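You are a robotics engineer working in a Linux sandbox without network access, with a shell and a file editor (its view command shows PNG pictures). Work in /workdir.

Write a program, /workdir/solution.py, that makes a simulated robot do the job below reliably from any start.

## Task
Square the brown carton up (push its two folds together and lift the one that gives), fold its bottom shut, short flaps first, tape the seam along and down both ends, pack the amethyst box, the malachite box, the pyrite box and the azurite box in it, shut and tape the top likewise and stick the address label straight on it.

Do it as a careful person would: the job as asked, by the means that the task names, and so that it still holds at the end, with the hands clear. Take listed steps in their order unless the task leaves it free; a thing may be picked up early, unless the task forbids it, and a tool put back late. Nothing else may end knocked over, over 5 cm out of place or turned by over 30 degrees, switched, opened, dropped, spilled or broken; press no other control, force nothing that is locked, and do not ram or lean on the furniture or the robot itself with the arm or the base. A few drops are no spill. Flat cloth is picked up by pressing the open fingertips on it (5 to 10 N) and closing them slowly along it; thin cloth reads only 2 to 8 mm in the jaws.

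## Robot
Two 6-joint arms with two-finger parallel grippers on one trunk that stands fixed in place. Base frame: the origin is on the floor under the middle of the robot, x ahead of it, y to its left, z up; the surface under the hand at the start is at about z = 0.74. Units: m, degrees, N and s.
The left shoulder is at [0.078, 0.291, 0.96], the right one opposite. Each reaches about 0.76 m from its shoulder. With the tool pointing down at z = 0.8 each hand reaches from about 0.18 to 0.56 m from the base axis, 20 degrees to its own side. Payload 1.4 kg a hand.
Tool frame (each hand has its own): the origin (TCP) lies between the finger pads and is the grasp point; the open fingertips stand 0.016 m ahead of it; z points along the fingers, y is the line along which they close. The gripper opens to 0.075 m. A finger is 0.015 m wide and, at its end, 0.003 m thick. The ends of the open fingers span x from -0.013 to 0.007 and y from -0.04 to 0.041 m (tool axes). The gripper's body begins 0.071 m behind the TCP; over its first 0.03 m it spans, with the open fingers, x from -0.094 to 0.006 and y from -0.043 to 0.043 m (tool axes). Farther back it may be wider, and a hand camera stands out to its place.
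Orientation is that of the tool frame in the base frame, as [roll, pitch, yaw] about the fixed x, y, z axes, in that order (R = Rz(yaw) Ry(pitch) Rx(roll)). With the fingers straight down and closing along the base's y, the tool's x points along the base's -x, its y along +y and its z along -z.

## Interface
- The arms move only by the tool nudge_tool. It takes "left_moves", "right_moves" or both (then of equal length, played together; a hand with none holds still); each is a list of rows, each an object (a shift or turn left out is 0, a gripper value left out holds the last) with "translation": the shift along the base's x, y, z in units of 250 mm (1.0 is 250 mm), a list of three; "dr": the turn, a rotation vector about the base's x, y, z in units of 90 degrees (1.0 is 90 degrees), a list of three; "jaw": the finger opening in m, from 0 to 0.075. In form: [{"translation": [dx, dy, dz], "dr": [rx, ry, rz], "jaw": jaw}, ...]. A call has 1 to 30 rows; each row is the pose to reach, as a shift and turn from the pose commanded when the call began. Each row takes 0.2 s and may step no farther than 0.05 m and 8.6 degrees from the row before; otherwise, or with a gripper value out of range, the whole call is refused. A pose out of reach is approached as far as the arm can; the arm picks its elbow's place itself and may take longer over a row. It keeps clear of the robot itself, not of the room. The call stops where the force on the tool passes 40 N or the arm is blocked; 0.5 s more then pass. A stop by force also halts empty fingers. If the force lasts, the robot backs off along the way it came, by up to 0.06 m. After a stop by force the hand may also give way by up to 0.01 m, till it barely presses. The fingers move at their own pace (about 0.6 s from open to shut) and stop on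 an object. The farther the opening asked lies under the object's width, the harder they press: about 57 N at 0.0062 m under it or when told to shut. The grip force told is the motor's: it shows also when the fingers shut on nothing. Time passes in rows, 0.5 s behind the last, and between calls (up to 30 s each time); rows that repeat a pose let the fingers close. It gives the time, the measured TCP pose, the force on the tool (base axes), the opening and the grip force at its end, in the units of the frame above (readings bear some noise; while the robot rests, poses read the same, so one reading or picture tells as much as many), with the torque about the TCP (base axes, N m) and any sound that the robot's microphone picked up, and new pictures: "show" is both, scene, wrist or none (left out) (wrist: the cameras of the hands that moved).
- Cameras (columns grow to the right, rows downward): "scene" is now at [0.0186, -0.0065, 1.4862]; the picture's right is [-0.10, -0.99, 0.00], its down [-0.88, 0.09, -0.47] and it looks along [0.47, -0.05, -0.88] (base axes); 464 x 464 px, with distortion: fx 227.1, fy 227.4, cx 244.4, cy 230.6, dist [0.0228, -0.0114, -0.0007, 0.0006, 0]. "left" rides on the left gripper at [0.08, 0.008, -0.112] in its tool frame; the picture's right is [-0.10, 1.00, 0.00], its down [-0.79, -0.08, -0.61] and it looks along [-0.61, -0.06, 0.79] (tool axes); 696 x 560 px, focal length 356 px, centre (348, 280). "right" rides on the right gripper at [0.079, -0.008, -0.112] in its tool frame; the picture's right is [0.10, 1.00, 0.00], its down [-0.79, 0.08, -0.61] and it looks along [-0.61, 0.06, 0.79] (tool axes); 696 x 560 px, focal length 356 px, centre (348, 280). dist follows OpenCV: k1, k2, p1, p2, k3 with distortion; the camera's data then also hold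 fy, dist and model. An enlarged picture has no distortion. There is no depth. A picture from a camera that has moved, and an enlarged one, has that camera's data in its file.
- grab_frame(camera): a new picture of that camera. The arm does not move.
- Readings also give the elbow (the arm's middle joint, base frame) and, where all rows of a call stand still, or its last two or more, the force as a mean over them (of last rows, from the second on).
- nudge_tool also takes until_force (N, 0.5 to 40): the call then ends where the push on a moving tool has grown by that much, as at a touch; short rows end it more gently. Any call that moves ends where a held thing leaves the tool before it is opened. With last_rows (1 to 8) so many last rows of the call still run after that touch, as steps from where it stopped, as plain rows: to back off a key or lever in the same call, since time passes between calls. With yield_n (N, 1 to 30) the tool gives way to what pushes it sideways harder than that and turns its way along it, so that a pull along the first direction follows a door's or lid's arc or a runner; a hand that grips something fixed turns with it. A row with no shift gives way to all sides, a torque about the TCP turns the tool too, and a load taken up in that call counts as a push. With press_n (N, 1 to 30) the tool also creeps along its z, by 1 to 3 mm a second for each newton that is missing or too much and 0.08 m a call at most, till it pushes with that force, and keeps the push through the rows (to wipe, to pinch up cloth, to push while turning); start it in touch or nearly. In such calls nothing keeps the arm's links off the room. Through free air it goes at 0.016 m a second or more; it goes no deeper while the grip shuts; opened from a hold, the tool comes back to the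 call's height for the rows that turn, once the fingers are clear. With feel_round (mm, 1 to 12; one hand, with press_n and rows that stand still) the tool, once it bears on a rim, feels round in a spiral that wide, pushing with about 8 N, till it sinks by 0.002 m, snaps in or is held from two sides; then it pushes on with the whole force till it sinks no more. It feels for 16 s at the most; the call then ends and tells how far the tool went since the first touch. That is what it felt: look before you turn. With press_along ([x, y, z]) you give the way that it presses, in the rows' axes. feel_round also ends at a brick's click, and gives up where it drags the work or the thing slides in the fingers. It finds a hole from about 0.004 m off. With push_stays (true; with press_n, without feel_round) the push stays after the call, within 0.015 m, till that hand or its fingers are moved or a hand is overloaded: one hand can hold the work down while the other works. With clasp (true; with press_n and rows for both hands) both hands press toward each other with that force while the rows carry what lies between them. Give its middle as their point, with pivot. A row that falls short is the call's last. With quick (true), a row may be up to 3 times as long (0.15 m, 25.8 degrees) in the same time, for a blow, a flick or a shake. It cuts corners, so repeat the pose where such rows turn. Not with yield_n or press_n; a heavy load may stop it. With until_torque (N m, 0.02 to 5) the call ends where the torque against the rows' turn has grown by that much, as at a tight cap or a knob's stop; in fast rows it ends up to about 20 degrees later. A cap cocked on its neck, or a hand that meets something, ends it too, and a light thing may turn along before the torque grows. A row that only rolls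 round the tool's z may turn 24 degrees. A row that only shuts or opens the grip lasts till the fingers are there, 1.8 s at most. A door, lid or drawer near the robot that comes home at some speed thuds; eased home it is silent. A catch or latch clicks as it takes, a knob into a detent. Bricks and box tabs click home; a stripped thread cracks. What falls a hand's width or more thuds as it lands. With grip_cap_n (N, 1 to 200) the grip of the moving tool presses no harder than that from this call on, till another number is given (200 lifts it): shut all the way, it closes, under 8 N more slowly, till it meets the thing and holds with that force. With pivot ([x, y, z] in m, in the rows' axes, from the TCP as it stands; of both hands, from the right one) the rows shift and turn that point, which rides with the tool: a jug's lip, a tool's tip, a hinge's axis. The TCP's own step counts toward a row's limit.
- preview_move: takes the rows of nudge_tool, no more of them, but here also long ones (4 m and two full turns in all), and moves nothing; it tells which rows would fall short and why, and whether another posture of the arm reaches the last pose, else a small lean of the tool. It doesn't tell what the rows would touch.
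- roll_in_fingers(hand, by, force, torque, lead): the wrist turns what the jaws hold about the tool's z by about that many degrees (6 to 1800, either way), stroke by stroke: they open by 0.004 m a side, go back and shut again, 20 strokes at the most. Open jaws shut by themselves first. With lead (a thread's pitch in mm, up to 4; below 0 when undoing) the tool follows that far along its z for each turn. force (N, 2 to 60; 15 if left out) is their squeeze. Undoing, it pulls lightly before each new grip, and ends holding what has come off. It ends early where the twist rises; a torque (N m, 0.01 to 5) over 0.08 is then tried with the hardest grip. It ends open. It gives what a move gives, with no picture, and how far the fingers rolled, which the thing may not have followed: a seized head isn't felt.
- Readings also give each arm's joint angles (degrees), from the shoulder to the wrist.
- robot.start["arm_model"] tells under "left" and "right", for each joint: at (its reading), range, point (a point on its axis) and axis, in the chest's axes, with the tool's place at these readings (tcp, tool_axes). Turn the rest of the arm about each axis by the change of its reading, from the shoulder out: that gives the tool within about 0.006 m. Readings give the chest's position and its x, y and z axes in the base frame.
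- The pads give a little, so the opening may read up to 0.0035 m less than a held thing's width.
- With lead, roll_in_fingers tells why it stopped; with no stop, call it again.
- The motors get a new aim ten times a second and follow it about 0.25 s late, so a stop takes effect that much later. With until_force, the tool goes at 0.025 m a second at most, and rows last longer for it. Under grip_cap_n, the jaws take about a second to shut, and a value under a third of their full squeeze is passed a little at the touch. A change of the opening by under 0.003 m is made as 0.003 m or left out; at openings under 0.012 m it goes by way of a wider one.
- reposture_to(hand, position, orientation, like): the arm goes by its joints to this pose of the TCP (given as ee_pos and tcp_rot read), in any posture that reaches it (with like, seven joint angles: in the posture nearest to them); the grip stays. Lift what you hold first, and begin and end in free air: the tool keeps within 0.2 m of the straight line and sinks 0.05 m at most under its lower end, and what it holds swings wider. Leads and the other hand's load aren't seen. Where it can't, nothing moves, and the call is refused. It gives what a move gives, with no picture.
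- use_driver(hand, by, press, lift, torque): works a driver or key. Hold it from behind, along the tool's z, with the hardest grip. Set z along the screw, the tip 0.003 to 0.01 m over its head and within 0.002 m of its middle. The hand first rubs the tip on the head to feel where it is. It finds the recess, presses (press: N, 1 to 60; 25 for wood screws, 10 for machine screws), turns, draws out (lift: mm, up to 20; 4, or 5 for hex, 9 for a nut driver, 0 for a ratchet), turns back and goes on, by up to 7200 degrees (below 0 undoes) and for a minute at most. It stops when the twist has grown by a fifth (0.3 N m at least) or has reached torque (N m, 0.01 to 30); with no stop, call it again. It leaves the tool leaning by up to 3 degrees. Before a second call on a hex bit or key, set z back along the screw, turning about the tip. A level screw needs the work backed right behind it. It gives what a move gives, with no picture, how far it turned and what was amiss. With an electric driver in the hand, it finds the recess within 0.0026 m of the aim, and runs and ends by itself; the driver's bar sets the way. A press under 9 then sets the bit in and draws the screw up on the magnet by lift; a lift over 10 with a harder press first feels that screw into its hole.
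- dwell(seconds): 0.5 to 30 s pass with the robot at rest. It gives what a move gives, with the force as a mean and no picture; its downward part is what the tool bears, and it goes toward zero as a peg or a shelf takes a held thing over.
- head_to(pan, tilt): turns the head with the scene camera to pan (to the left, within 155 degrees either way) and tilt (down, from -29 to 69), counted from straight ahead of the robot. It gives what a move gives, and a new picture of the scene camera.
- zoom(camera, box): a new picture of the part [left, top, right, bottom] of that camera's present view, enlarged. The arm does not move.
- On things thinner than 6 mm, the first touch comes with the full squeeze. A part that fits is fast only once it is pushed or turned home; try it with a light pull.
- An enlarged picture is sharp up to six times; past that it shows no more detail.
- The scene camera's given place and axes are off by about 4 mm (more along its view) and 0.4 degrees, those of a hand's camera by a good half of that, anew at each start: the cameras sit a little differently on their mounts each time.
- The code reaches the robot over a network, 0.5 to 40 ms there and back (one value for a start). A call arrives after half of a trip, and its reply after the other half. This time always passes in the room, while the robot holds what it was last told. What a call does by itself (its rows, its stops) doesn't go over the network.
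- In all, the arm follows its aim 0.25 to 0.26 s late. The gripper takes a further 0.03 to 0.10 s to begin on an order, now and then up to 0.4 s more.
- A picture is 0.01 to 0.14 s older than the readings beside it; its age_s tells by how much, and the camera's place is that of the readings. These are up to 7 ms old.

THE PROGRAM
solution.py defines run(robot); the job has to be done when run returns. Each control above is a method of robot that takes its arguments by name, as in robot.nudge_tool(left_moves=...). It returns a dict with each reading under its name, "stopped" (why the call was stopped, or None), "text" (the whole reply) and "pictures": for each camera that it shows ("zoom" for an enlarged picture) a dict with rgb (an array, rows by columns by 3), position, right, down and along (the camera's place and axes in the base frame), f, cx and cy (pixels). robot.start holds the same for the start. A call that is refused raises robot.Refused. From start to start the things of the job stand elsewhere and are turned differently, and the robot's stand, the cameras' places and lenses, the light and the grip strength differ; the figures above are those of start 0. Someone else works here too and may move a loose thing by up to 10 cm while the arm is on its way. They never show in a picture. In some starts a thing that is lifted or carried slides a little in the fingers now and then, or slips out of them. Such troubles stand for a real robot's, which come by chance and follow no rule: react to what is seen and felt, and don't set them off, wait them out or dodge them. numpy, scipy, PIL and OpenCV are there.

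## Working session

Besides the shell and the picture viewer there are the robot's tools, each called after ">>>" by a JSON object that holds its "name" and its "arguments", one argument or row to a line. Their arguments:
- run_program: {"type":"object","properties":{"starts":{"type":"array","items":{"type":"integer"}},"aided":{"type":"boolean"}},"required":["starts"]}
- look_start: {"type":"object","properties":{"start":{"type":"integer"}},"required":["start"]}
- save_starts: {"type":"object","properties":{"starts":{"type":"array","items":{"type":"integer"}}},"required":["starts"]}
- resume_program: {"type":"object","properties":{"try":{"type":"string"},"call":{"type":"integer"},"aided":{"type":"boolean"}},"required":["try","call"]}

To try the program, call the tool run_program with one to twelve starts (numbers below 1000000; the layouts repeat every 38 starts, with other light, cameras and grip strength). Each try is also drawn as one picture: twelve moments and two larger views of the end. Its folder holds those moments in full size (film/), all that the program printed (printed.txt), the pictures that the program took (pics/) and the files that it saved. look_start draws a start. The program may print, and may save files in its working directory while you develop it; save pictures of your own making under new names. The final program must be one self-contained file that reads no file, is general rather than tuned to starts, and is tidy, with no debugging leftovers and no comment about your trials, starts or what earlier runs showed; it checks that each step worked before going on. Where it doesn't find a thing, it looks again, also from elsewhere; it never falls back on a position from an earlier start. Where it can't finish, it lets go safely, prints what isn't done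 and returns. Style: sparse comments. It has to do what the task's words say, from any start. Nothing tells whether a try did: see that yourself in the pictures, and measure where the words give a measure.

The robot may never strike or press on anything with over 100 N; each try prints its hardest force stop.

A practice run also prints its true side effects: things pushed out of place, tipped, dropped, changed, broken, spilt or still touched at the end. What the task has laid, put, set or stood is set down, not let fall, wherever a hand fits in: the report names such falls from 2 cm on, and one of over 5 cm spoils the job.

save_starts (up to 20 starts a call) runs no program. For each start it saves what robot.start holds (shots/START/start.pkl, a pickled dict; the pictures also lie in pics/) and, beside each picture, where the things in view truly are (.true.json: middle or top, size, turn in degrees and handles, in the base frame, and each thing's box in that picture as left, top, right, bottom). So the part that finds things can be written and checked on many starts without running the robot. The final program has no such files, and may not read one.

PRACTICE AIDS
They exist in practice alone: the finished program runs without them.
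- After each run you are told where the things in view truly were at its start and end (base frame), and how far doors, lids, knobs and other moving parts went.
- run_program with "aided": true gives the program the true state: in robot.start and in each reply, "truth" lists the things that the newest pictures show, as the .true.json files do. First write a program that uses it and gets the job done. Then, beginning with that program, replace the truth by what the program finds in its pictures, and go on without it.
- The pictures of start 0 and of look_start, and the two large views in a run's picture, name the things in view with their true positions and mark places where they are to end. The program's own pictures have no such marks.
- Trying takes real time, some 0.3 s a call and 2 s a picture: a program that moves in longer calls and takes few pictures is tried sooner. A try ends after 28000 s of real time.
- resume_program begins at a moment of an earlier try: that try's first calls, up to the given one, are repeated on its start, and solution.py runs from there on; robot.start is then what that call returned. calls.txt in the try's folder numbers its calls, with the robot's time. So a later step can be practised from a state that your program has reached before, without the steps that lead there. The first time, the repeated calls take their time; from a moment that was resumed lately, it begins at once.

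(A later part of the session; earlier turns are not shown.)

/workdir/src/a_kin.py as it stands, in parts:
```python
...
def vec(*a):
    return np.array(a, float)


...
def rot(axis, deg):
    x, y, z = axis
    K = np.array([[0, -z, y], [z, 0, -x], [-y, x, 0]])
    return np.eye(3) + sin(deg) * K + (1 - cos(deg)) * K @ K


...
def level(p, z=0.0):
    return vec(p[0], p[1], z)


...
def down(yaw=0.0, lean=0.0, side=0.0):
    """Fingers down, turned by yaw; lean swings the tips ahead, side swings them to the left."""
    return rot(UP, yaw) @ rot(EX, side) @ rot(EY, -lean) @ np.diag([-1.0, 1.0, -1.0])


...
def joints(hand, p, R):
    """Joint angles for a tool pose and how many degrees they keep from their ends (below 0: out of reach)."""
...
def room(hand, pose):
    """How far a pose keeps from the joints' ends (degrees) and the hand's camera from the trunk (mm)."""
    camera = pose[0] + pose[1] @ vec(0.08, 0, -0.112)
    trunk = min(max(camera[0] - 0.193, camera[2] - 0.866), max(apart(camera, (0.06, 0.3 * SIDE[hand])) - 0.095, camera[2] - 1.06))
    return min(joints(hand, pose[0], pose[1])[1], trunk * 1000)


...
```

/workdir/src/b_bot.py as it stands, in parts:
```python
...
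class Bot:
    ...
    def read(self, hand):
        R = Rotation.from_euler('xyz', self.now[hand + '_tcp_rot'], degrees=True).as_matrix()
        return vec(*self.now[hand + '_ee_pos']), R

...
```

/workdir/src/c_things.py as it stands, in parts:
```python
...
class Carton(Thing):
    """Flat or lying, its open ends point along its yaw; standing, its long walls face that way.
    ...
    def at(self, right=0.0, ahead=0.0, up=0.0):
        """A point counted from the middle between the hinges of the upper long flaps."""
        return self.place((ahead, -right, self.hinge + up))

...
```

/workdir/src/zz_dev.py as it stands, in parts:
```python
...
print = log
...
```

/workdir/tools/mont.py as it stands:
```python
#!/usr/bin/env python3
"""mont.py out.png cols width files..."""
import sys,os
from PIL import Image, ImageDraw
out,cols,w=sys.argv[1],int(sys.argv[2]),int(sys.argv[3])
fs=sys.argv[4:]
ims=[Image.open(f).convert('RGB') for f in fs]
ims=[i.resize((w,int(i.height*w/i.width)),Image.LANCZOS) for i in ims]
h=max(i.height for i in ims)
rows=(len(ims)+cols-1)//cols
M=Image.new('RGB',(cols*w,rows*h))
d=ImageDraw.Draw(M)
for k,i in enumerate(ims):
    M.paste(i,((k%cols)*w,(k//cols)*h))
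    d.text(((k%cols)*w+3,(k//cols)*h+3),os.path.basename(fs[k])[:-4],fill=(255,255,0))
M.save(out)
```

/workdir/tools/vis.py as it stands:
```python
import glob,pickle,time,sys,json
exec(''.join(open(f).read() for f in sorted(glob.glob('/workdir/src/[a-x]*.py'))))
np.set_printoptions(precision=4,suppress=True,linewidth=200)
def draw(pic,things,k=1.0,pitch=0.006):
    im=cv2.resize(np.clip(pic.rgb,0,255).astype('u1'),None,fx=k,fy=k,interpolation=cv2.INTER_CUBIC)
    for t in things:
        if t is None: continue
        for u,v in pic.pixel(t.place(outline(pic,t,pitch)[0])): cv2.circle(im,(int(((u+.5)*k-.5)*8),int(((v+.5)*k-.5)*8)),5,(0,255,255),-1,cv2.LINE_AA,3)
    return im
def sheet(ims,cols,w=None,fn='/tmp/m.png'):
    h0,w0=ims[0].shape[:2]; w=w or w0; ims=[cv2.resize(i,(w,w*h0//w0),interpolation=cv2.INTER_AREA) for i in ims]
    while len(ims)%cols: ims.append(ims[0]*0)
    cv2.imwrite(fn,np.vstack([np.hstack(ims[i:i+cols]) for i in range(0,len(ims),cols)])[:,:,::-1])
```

```bash
cd /workdir && cat exp/tp1.py exp/tp2.py exp/fl4.py | cut -c1-330; grep -l "def gun_down" exp/*; sed -n '/def gun_down/,/^def /p' $(grep -l "def gun_down" exp/* | tail -1) | cut -c1-300
```

```text
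RR=0.0115
def lhold(M,fwd,e,s,z,gap,F,lean=40):
    R=down(yaw_of(e),lean); P=M+e*s+UP*z
    return (*loaded('left',*pt(P,R,(-0.003,0,0.015)),vec(*F)),gap)
def lwhere(b): return at(b,'left',(-0.003,0,0.015))

def run(robot):
    b=Bot(robot); restore(b,'038_start4'); C=(0.42,-0.2,0.9)
    M,fwd,e=carton(b); print(M,fwd); t=-e
    b.swing(right=gaim(M+e*0.22+UP*0.08,gunframe(t,5)))
    b.move(right=[gaim(M+e*0.15-UP*0.04,gunframe(t,5))]); gunst(b,'ready')
    b.swing(left=lhold(M,fwd,e,-0.01,0.09,0.06,(0,0,0))); b.move(left=[lhold(M,fwd,e,-0.01,0.06,0.06,(0,0,0))]); b.settle('left')
    for z,gap,f in ((0.046,0.06,0),(0.036,0.052,6),(0.024,0.044,11),(0.012,0.038,13),(0.004,0.036,15),(0.002,0.036,17)):
        b.move(left=[lhold(M,fwd,e,-0.01,z,gap,-UP*f)],step=0.008); print(z,f,np.round((lwhere(b)-M)*1000),tstate(b)[:85])
    snap(b,C,70,'held',True)
    M,fwd,e=carton(b); print(M,fwd); t=-e
    def go(s,z,phi,push,n=1,tag=''):
        P=M+e*s+UP*z; F=e*push[0]+UP*push[1]
        b.move(right=[gaim(P,gunframe(t,phi),F)],left=[lhold(M,fwd,e,-0.01,0.002,0.036,-UP*17-e*push[0])],step=0.008)
        d=roller(b)-M; print(tag,s,z,phi,push,'-> roller',np.round([d@e*1000,d@fwd*1000,d[2]*1000]),'F',np.round(b.force('right')),'left',np.round((lwhere(b)-M)*1000),tstate(b)[:75])
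    w=0.109+RR; top=0.004+RR
    go(w+0.01,-0.04,5,(0,0)); go(w,-0.04,5,(-2,0)); go(w,-0.04,5,(-6,0)); snap(b,C,70,'wall',True)
    go(w,-0.02,5,(-6,1)); go(w,0.0,5,(-6,2)); snap(b,C,70,'up',True)
    go(0.109+RR*0.7,0.004+RR*0.7,0,(-5,-3)); go(0.109,top,-5,(-2,-7)); go(0.08,top,-10,(-2,-8)); go(0.05,top,-10,(-2,-8)); snap(b,C,70,'top',True)
    print([ (x['name'],x) for x in b.now['truth'] if 'tape' in x['name']])

cc=(-0.003,0,0.013)
def longs(M,fwd,e,a):
    r=np.interp(a,[50,90],[0.057,0.05]); out={}
    for h,s,R in (('left',1,down(yaw_of(fwd),12,-33)),('right',-1,down(yaw_of(fwd),10,33))):
        n=fwd*s; w=np.interp(a,[0,90],[0.010,0.006])
        P=M-n*0.072-e*s*np.interp(a,[50,85],[0,0.012])+n*(r*sn(a)-w*cs(a))+UP*(r*cs(a)+w*sn(a))
        out[h]=(P,R,n*cs(a)-UP*sn(a))
    return out
def aims(g,f): return {h:loaded(h,*pt(P,R,cc),d*f[h]) for h,(P,R,d) in g.items()}
def run(robot):
    b=Bot(robot); restore(b,'028_start4','030_start4','035_start4','036_start4'); C=(0.42,-0.15,0.88)
    M,fwd,e=carton(b); print(M,fwd); f=dict(left=0,right=0)
    g=aims(longs(M,fwd,e,-20),f); b.swing(**{h:(p+UP*0.05,R) for h,(p,R) in g.items()}); mv(b,g); b.settle(*HANDS)
    for a,f0 in ((-5,0),(3,2),(12,4),(24,5),(36,5),(48,5),(60,5),(72,5),(82,5),(90,5)):
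        g=longs(M,fwd,e,a); f={h:max(f[h],f0) for h in f}
        for k in range(3):
            mv(b,aims(g,f),step=0.012)
            err={h:(P-at(b,h,cc))@d for h,(P,R,d) in g.items()}
            print(a,*[f'{h[0]} f{f[h]:.1f} lag{err[h]*1000:.0f} {np.round((at(b,h,cc)-g[h][0])*1000)}' for h in f],tstate(b)[:80])
            if a>0: f={h:np.clip(f[h]+100*err[h],0,12) for h in f}
            if max(err.values())<0.008: break
    snap(b,C,70,'',True)
    for a,k in ((80,0.7),(65,0.4),(50,0),(25,0)): mv(b,aims(longs(M,fwd,e,a),{h:f[h]*k for h in f}),step=0.01); print(a,tstate(b))
    b.move(left=[shift(b,'left',UP*0.03-e*0.08)],right=[shift(b,'right',UP*0.03+e*0.08)]); snap(b,C,70,'',True)
    G0=rot(UP,10); P0=vec(0.464,-0.406,0.769)+G0@ROLLER; G1=rot(UP,52); P1=P0+G0@(ROLL-ROLLER)-G1@(ROLL-ROLLER)+vec(0,-0.02,0)
    p,R=held(P0,G0,GA); b.move(right=[(p+UP*0.2,R,0.06)]); b.move(right=[(p+UP*0.04,R)]); b.settle('right'); b.move(right=[(p,R)],step=0.015); b.grip('right',0,5)
    b.move(right=[gaim(P0+UP*0.012,G0,g=GA),gaim(P1+UP*0.012,G1,g=GA),held(P1,G1,GA)],step=0.015); b.grip('right',0.06,4); gunst(b,'turned')
    b.move(right=[shift(b,'right',UP*0.09)])
    p,R=held(P1,G1); b.swing(right=(p+UP*0.09,R)); b.move(right=[(p+UP*0.04,R)]); b.settle('right'); b.move(right=[(p,R)],step=0.015); b.grip('right',0,5)
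    b.move(right=[gaim(P1+UP*0.01,G1),gaim(P1+UP*0.15,G1)],step=0.02); gunst(b,'up')
    G=gunframe(-e,5); P=M+e*0.17-UP*0.04
    b.swing(right=gaim(P,G)); snap(b,(0.42,-0.25,0.92),90,'',True); gunst(b,'ready')
exp/yw0.py
def gun_down(b):
    b.swing(right=gaim(P1+UP*0.2,G1)); b.move(right=[gaim(P1+UP*0.02,G1)]); b.move(right=[gaim(P1+UP*0.002,G1),held(P1,G1)],step=0.008); b.grip('right',0.06,4); gunst(b,'laid')
    b.move(right=[shift(b,'right',UP*0.2)])
def gun_up(b):
```

```bash
cd /workdir && cat exp/tp5.py exp/lb2.py exp/yw0.py | cut -c1-330
```

```text
def run(robot):
    b=Bot(robot); restore(b,'038_start4','039_start4'); C=(0.42,-0.16,0.9)
    M,fwd,e=carton(b); print(M,fwd); t=-e
    b.move(left=[lhold(M,fwd,e,-0.01,z,0.036,-UP*f) for z,f in ((0.004,8),(0.01,0),(0.04,0))],step=0.015)
    b.swing(left=(vec(0.36,0.3,1.0),down(-10,20)))
    top=0.004+RR+0.001
    b.move(right=[gaim(M+e*0.034+UP*(top+0.025),gunframe(t,5))])
    def dab(s,f,lat=0,yaw=0,roll=0):
        G=rot(UP,yaw)@rot(t,roll)@gunframe(t,5); P=M+e*s+fwd*lat+UP*(top+0.025*abs(sn(roll)))
        b.move(right=[gaim(P+UP*0.02,G)]); b.move(right=[gaim(P+UP*0.002,G),gaim(P,G,-UP*f)],step=0.008,hold=2)
        d=roller(b)-M; g=T(b,'red tape gun')
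        print((s,f,lat,yaw,roll),'-> roller',np.round([d@e*1000,d@fwd*1000,d[2]*1000]),'F',np.round(b.force('right'),1),g and (g['yaw'],g['tilt']))
        b.move(right=[gaim(P+UP*0.002,G),gaim(P+UP*0.02,G)],step=0.015)
    for k in range(4):
        dab(-0.013,7,roll=(16,11,7,4)[k]); dab(-0.039,(1.5,2.5,3.5,5)[k]); dab(-0.065,7,lat=(0.024,0.018,0.013,0.009)[k]); dab(-0.092,7,yaw=(28,20,14,8)[k])
        b.move(right=[gaim(M+e*0.1+UP*0.06,gunframe(t,10))]); snap(b,C,50,str(k),True)

def flat(yaw,pitch,s=1):
    z=heading(yaw)*cs(pitch)-UP*sn(pitch); return frame(z,UP*s)
def lab(b,tag):
    t=T(b,'address label'); d=t and vec(*t['centre'])-M
    print(tag,'tip',np.round((tipof(b,'left')-M)@np.c_[e,fwd,UP]*1000),'F',np.round(b.force('left')),t and (np.round(d@np.c_[e,fwd,UP]*1000),t['yaw'],t['tilt'],t['foot_top_z']),b.now.get('sound') or '')
M=vec(0.4155,-0.167,0.911); e=heading(-70); fwd=np.cross(UP,e)
def run(robot):
    b=Bot(robot); restore(b,'041_start4','042_start4','049_start4')
    R=flat(-70,30,-1); E=M-e*0.039-fwd*0.02
    b.move(left=[shift(b,'left',UP*0.1)]); b.swing(left=tp(E+e*0.02+UP*0.1,R)); b.settle('left'); snap(b,M,50,'',True); lab(b,'over')
    for s,z in ((0.022,0.07),(0.012,0.05),(0.004,0.03),(0,0.012),(0,0.005)):
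        b.move(left=[tp(E+e*s+UP*z,R)],step=0.008); lab(b,z)
    snap(b,M,50,'',True)
    RR=down(0,10,25); press=lambda s,c,z,f: (*loaded('right',*tp(M+e*s+fwd*(c-0.02)+UP*z,RR),-UP*f),0)
    b.swing(right=press(0.035,0,0.05,0)); b.move(right=[press(0.035,0,0.004,0),press(0.035,0,0,5)],step=0.012); lab(b,'pressed')
    b.move(left=[tp(E+UP*0.008,R,0.01)],hold=3); lab(b,'open'); wsnap(b,'left',E,80)
    b.move(left=[tp(E-e*0.04+UP*0.012,R)],step=0.006); lab(b,'out'); snap(b,M,50,'',True)
    b.move(left=[tp(E-e*0.1+UP*0.08,R)])
    b.move(right=[press(0.035,0,0,0),press(0.035,0,0.02,0)]); lab(b,'free'); snap(b,M,50,'',True)
    for s in (0,-0.04):
        b.move(right=[press(s,0,0.02,0),press(s,0,0,0),press(s,0,0,5),press(s,0,0,0),press(s,0,0.02,0)],step=0.015); lab(b,s)
    b.move(right=[shift(b,'right',UP*0.05-EY*0.2)]); snap(b,M,50,'',True)
    b.note(robot.head_to(pan=-10,tilt=45)); snap(b,(0.8,-0.15,0.76),60,'',True)

def cheek(h,M,yaw,r,f=0,depth=0.022):
    """left hand on the wall at -heading(yaw), right hand on the opposite one"""
    n=heading(yaw); s=1 if h=='left' else -1; k=-yaw
    f3=lambda *v: np.interp(k,[0,90,180],v)
    R=down(f3(0,-10,0),f3(33,18,25),f3(-33,-35,-47)) if h=='left' else down(0,f3(5,10,33),33)
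    P=M-n*s*(r+0.006)-UP*depth
    return (*loaded(h,*pt(P,R,(-0.003,0,0.013)),n*s*f),0)
def cheeks(*a,**k): return {h:cheek(h,*a,**k) for h in HANDS}
def quarter(b,M,yaw,r,M2,yaw2):
    g=cheeks(M,yaw,r+0.025); b.swing(**{h:(p+UP*0.045,R,j) for h,(p,R,j) in g.items()}); mv(b,g); b.settle(*HANDS)
    mv(b,cheeks(M,yaw,r),step=0.015); mv(b,cheeks(M,yaw,r,3),step=0.015); st(b,'clasped')
    ws=[cheeks(M+(M2-M)*k,yaw+(yaw2-yaw)*k,r,3) for k in np.linspace(0,1,28)[1:]]
    b.move(**{h:[w[h] for w in ws] for h in HANDS},turn=7); st(b,'turned')
    mv(b,cheeks(M2,yaw2,r+0.02),step=0.015); b.move(**{h:[shift(b,h,UP*0.045)] for h in HANDS}); st(b,'free')
G0=rot(UP,10); P0=vec(0.464,-0.406,0.769)+G0@ROLLER; G1=rot(UP,52); P1=P0+G0@(ROLL-ROLLER)-G1@(ROLL-ROLLER)+vec(0,-0.02,0)
def gun_down(b):
    b.swing(right=gaim(P1+UP*0.2,G1)); b.move(right=[gaim(P1+UP*0.02,G1)]); b.move(right=[gaim(P1+UP*0.002,G1),held(P1,G1)],step=0.008); b.grip('right',0.06,4); gunst(b,'laid')
    b.move(right=[shift(b,'right',UP*0.2)])
def gun_up(b):
    p,R=held(P1,G1); b.swing(right=(p+UP*0.2,R,0.06)); b.move(right=[(p+UP*0.04,R)]); b.settle('right'); b.move(right=[(p,R)],step=0.015); b.grip('right',0,5)
    b.move(right=[gaim(P1+UP*0.01,G1),gaim(P1+UP*0.19,G1)],step=0.025); gunst(b,'up')
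```

```bash
cd /workdir && for r in 038 039 040 041 042 043 044 045 046 047; do echo $r $(ls runs/${r}_start4/pics/*.png 2>/dev/null | xargs -n1 basename | tail -7 | tr '\n' ' ') '|' $(ls runs/${r}_start4/*.png | xargs -n1 basename | tr '\n' ' '); done
```

```text
038 126_zoom.png 144_scene.png 145_zoom.png 152_scene.png 153_zoom.png 171_scene.png 172_zoom.png | film.png
039 185_zoom.png 189_scene.png 190_zoom.png 193_scene.png 194_zoom.png 199_scene.png 200_zoom.png | film.png
040 230_scene.png 231_zoom.png 233_scene.png 234_zoom.png 241_zoom.png 242_scene.png 243_zoom.png | film.png
041 246_zoom.png 263_scene.png 264_zoom.png 267_zoom.png | film.png
042 302_zoom.png 303_scene.png 304_zoom.png | film.png
043 225_zoom.png 241_scene.png 242_zoom.png 257_scene.png 258_zoom.png 273_scene.png 274_zoom.png | film.png
044 317_zoom.png 319_scene.png 320_zoom.png 322_scene.png 323_zoom.png 327_scene.png 328_zoom.png | film.png
045 343_zoom.png 350_scene.png 351_zoom.png 370_scene.png 371_zoom.png 377_scene.png 378_zoom.png | film.png
046 350_zoom.png 357_scene.png 358_zoom.png 373_scene.png 374_zoom.png 380_scene.png 381_zoom.png | film.png
047 359_zoom.png 371_scene.png 372_zoom.png 384_scene.png 385_zoom.png 399_scene.png 400_zoom.png | film.png
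```

```bash
cd /workdir/runs && python3 ../tools/mont.py /tmp/m.png 4 380 038_start4/pics/172_zoom.png 039_start4/pics/185_zoom.png 039_start4/pics/200_zoom.png 040_start4/pics/234_zoom.png 040_start4/pics/241_zoom.png 040_start4/pics/243_zoom.png 042_start4/pics/302_zoom.png 042_start4/pics/304_zoom.png
```

```text
(no output)
```

View /tmp/m.png

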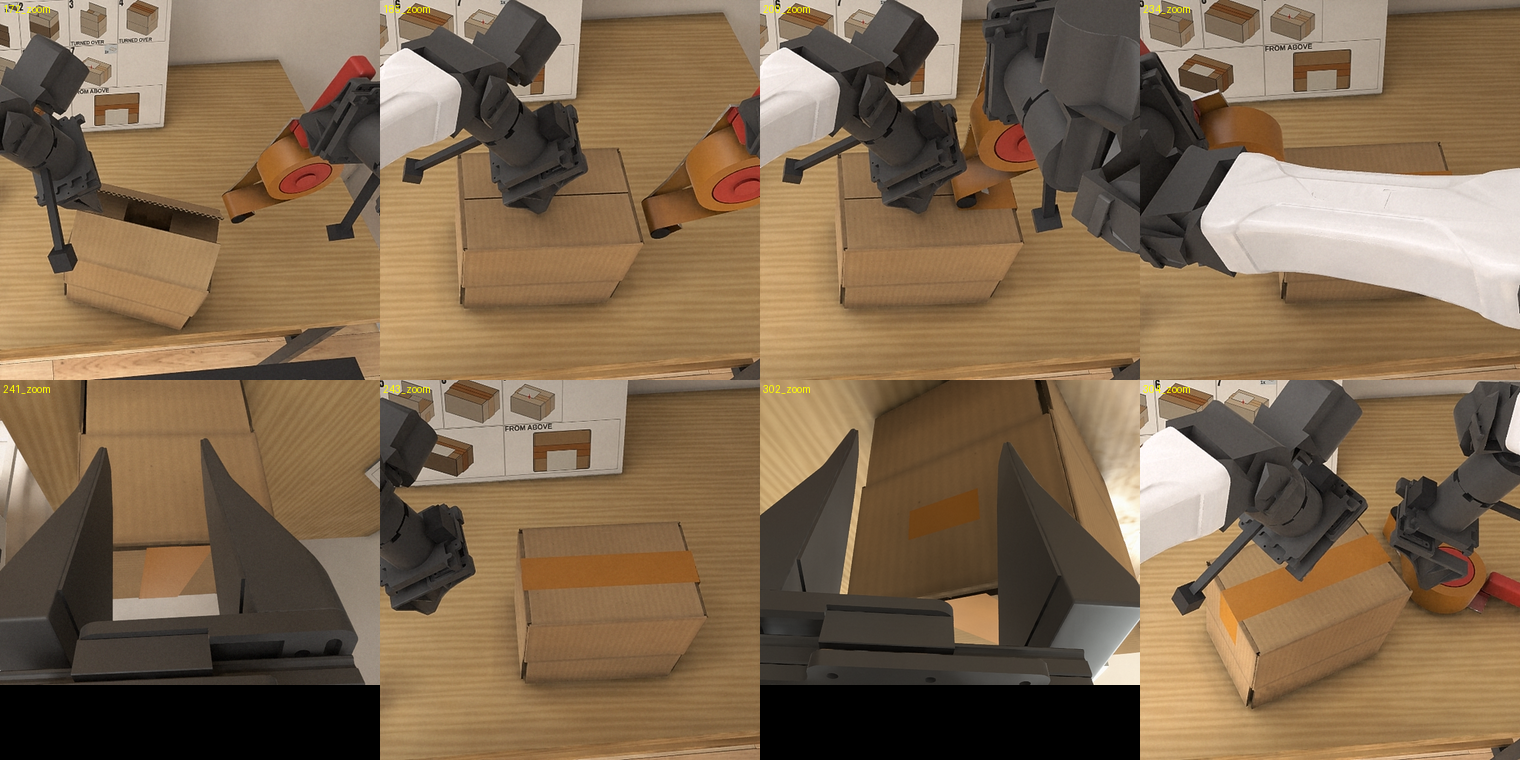

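```bash
cd /workdir && cat > /tmp/a.py <<'E'
exec(open('/workdir/tools/vis.py').read())
def pose(c,row,s,z,sig,lean=0,ahead=0.036):
    R=rot(c.ahead,-sig)@down(c.yaw+(0 if row<0 else -180),lean)
    return level(c.at(s,row*ahead),z)-R@vec(0,0,0.016),R
for spot in ((0.34,-0.14),(0.37,-0.07),(0.44,-0.05),(0.36,0.0),(0.38,-0.12)):
    print(spot)
    for yaw in (0,15,25,35):
        c=Carton(vec(*spot,0),yaw,'upright'); s=f'  yaw {yaw}'
        for row in (-1,1):
            for z in (0.935,0.85,0.772):
                m=[min(room('left',pose(c,row,k,z,sig)) for k in (0.026,-0.026)) for sig in (0,8,16,24)]
                s+=f' | r{row} z{z}: '+' '.join(f'{x:.0f}' for x in m)
        print(s)
c=Carton(vec(0.37,-0.07,0),20,'upright')
print(joints('left',*pose(c,1,0.026,0.935,16)),joints('left',*pose(c,1,0.026,0.772,0)))
E
python3 /tmp/a.py
```

```text
(0.34, -0.14)
  yaw 0 | r-1 z0.935: -64 -36 -7 23 | r-1 z0.85: -36 -6 24 43 | r-1 z0.772: -20 10 31 31 | r1 z0.935: -57 -28 -8 -8 | r1 z0.85: -28 -7 -8 -8 | r1 z0.772: -12 -7 -8 -8
  yaw 15 | r-1 z0.935: -65 -33 0 31 | r-1 z0.85: -36 -3 31 46 | r-1 z0.772: -21 13 29 23 | r1 z0.935: -61 -29 5 9 | r1 z0.85: -32 2 9 9 | r1 z0.772: -16 10 9 9
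  yaw 25 | r-1 z0.935: -65 -31 3 33 | r-1 z0.85: -36 -1 34 36 | r-1 z0.772: -21 15 29 23 | r1 z0.935: -63 -29 5 21 | r1 z0.85: -34 1 21 21 | r1 z0.772: -19 17 21 21
  yaw 35 | r-1 z0.935: -64 -30 5 26 | r-1 z0.85: -35 0 26 26 | r-1 z0.772: -19 16 26 23 | r1 z0.935: -64 -31 4 31 | r1 z0.85: -36 -1 31 31 | r1 z0.772: -20 16 31 31
(0.37, -0.07)
  yaw 0 | r-1 z0.935: -28 -4 16 29 | r-1 z0.85: 3 22 35 47 | r-1 z0.772: 20 36 49 60 | r1 z0.935: -19 -15 -17 -18 | r1 z0.85: -13 -15 -17 -18 | r1 z0.772: -13 -15 -17 -18
  yaw 15 | r-1 z0.935: -29 0 21 36 | r-1 z0.85: 1 24 39 53 | r-1 z0.772: 18 38 49 45 | r1 z0.935: -24 1 1 0 | r1 z0.85: 3 1 1 0 | r1 z0.772: 3 1 1 0
  yaw 25 | r-1 z0.935: -30 2 23 38 | r-1 z0.85: 1 25 41 44 | r-1 z0.772: 18 39 44 39 | r1 z0.935: -26 4 12 12 | r1 z0.85: 5 12 12 12 | r1 z0.772: 13 12 12 12
  yaw 35 | r-1 z0.935: -29 3 24 34 | r-1 z0.85: 1 25 34 34 | r-1 z0.772: 18 34 34 34 | r1 z0.935: -28 4 23 23 | r1 z0.85: 3 24 23 23 | r1 z0.772: 19 24 23 23
(0.44, -0.05)
  yaw 0 | r-1 z0.935: -57 -34 -11 12 | r-1 z0.85: -28 -4 19 36 | r-1 z0.772: -13 12 35 50 | r1 z0.935: -47 -23 -25 -26 | r1 z0.85: -21 -23 -25 -26 | r1 z0.772: -21 -23 -25 -26
  yaw 15 | r-1 z0.935: -60 -31 -2 26 | r-1 z0.85: -31 -1 29 44 | r-1 z0.772: -15 15 43 58 | r1 z0.935: -52 -23 -8 -8 | r1 z0.85: -23 -7 -8 -8 | r1 z0.772: -7 -7 -8 -8
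  yaw 25 | r-1 z0.935: -60 -29 3 31 | r-1 z0.85: -32 1 32 48 | r-1 z0.772: -16 17 46 51 | r1 z0.935: -55 -24 4 3 | r1 z0.85: -26 4 4 3 | r1 z0.772: -10 4 4 3
  yaw 35 | r-1 z0.935: -60 -28 6 33 | r-1 z0.85: -32 3 34 41 | r-1 z0.772: -16 19 41 41 | r1 z0.935: -57 -25 10 15 | r1 z0.85: -28 6 15 15 | r1 z0.772: -13 15 15 15
(0.36, 0.0)
  yaw 0 | r-1 z0.935: 3 14 24 34 | r-1 z0.85: 22 33 42 52 | r-1 z0.772: 36 47 51 51 | r1 z0.935: -19 -21 -23 -25 | r1 z0.85: -19 -21 -23 -25 | r1 z0.772: -19 -21 -23 -25
  yaw 15 | r-1 z0.935: 3 16 28 40 | r-1 z0.85: 22 34 46 58 | r-1 z0.772: 36 44 39 35 | r1 z0.935: -3 -5 -6 -7 | r1 z0.85: -3 -5 -6 -7 | r1 z0.772: -3 -5 -6 -7
  yaw 25 | r-1 z0.935: 3 17 30 43 | r-1 z0.85: 22 35 48 50 | r-1 z0.772: 36 43 36 29 | r1 z0.935: 4 7 6 5 | r1 z0.85: 8 7 6 5 | r1 z0.772: 8 7 6 5
  yaw 35 | r-1 z0.935: 3 18 32 39 | r-1 z0.85: 22 36 39 39 | r-1 z0.772: 36 39 37 27 | r1 z0.935: 3 18 18 17 | r1 z0.85: 18 18 18 17 | r1 z0.772: 18 18 18 17
(0.38, -0.12)
  yaw 0 | r-1 z0.935: -69 -43 -15 13 | r-1 z0.85: -41 -13 15 40 | r-1 z0.772: -26 3 30 53 | r1 z0.935: -61 -34 -13 -14 | r1 z0.85: -32 -12 -13 -14 | r1 z0.772: -17 -12 -13 -14
  yaw 15 | r-1 z0.935: -71 -40 -8 25 | r-1 z0.85: -43 -10 23 46 | r-1 z0.772: -27 6 38 51 | r1 z0.935: -65 -34 -2 4 | r1 z0.85: -37 -4 4 4 | r1 z0.772: -21 4 4 4
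  yaw 25 | r-1 z0.935: -71 -38 -4 31 | r-1 z0.85: -43 -8 26 41 | r-1 z0.772: -27 8 41 41 | r1 z0.935: -68 -35 -1 15 | r1 z0.85: -39 -5 15 15 | r1 z0.772: -24 11 15 15
  yaw 35 | r-1 z0.935: -70 -37 -2 31 | r-1 z0.85: -42 -7 29 31 | r-1 z0.772: -27 9 31 31 | r1 z0.935: -70 -36 -1 26 | r1 z0.85: -41 -6 26 26 | r1 z0.772: -26 10 26 26
(array([  49.9488,   39.0391,   60.9381,   64.9471,   84.5772, -109.3331]), np.float64(8.666852448945107)) (array([  51.904 ,   63.8913,   50.8126,   65.2961,   90.    , -108.096 ]), np.float64(9.903988312132896))
```

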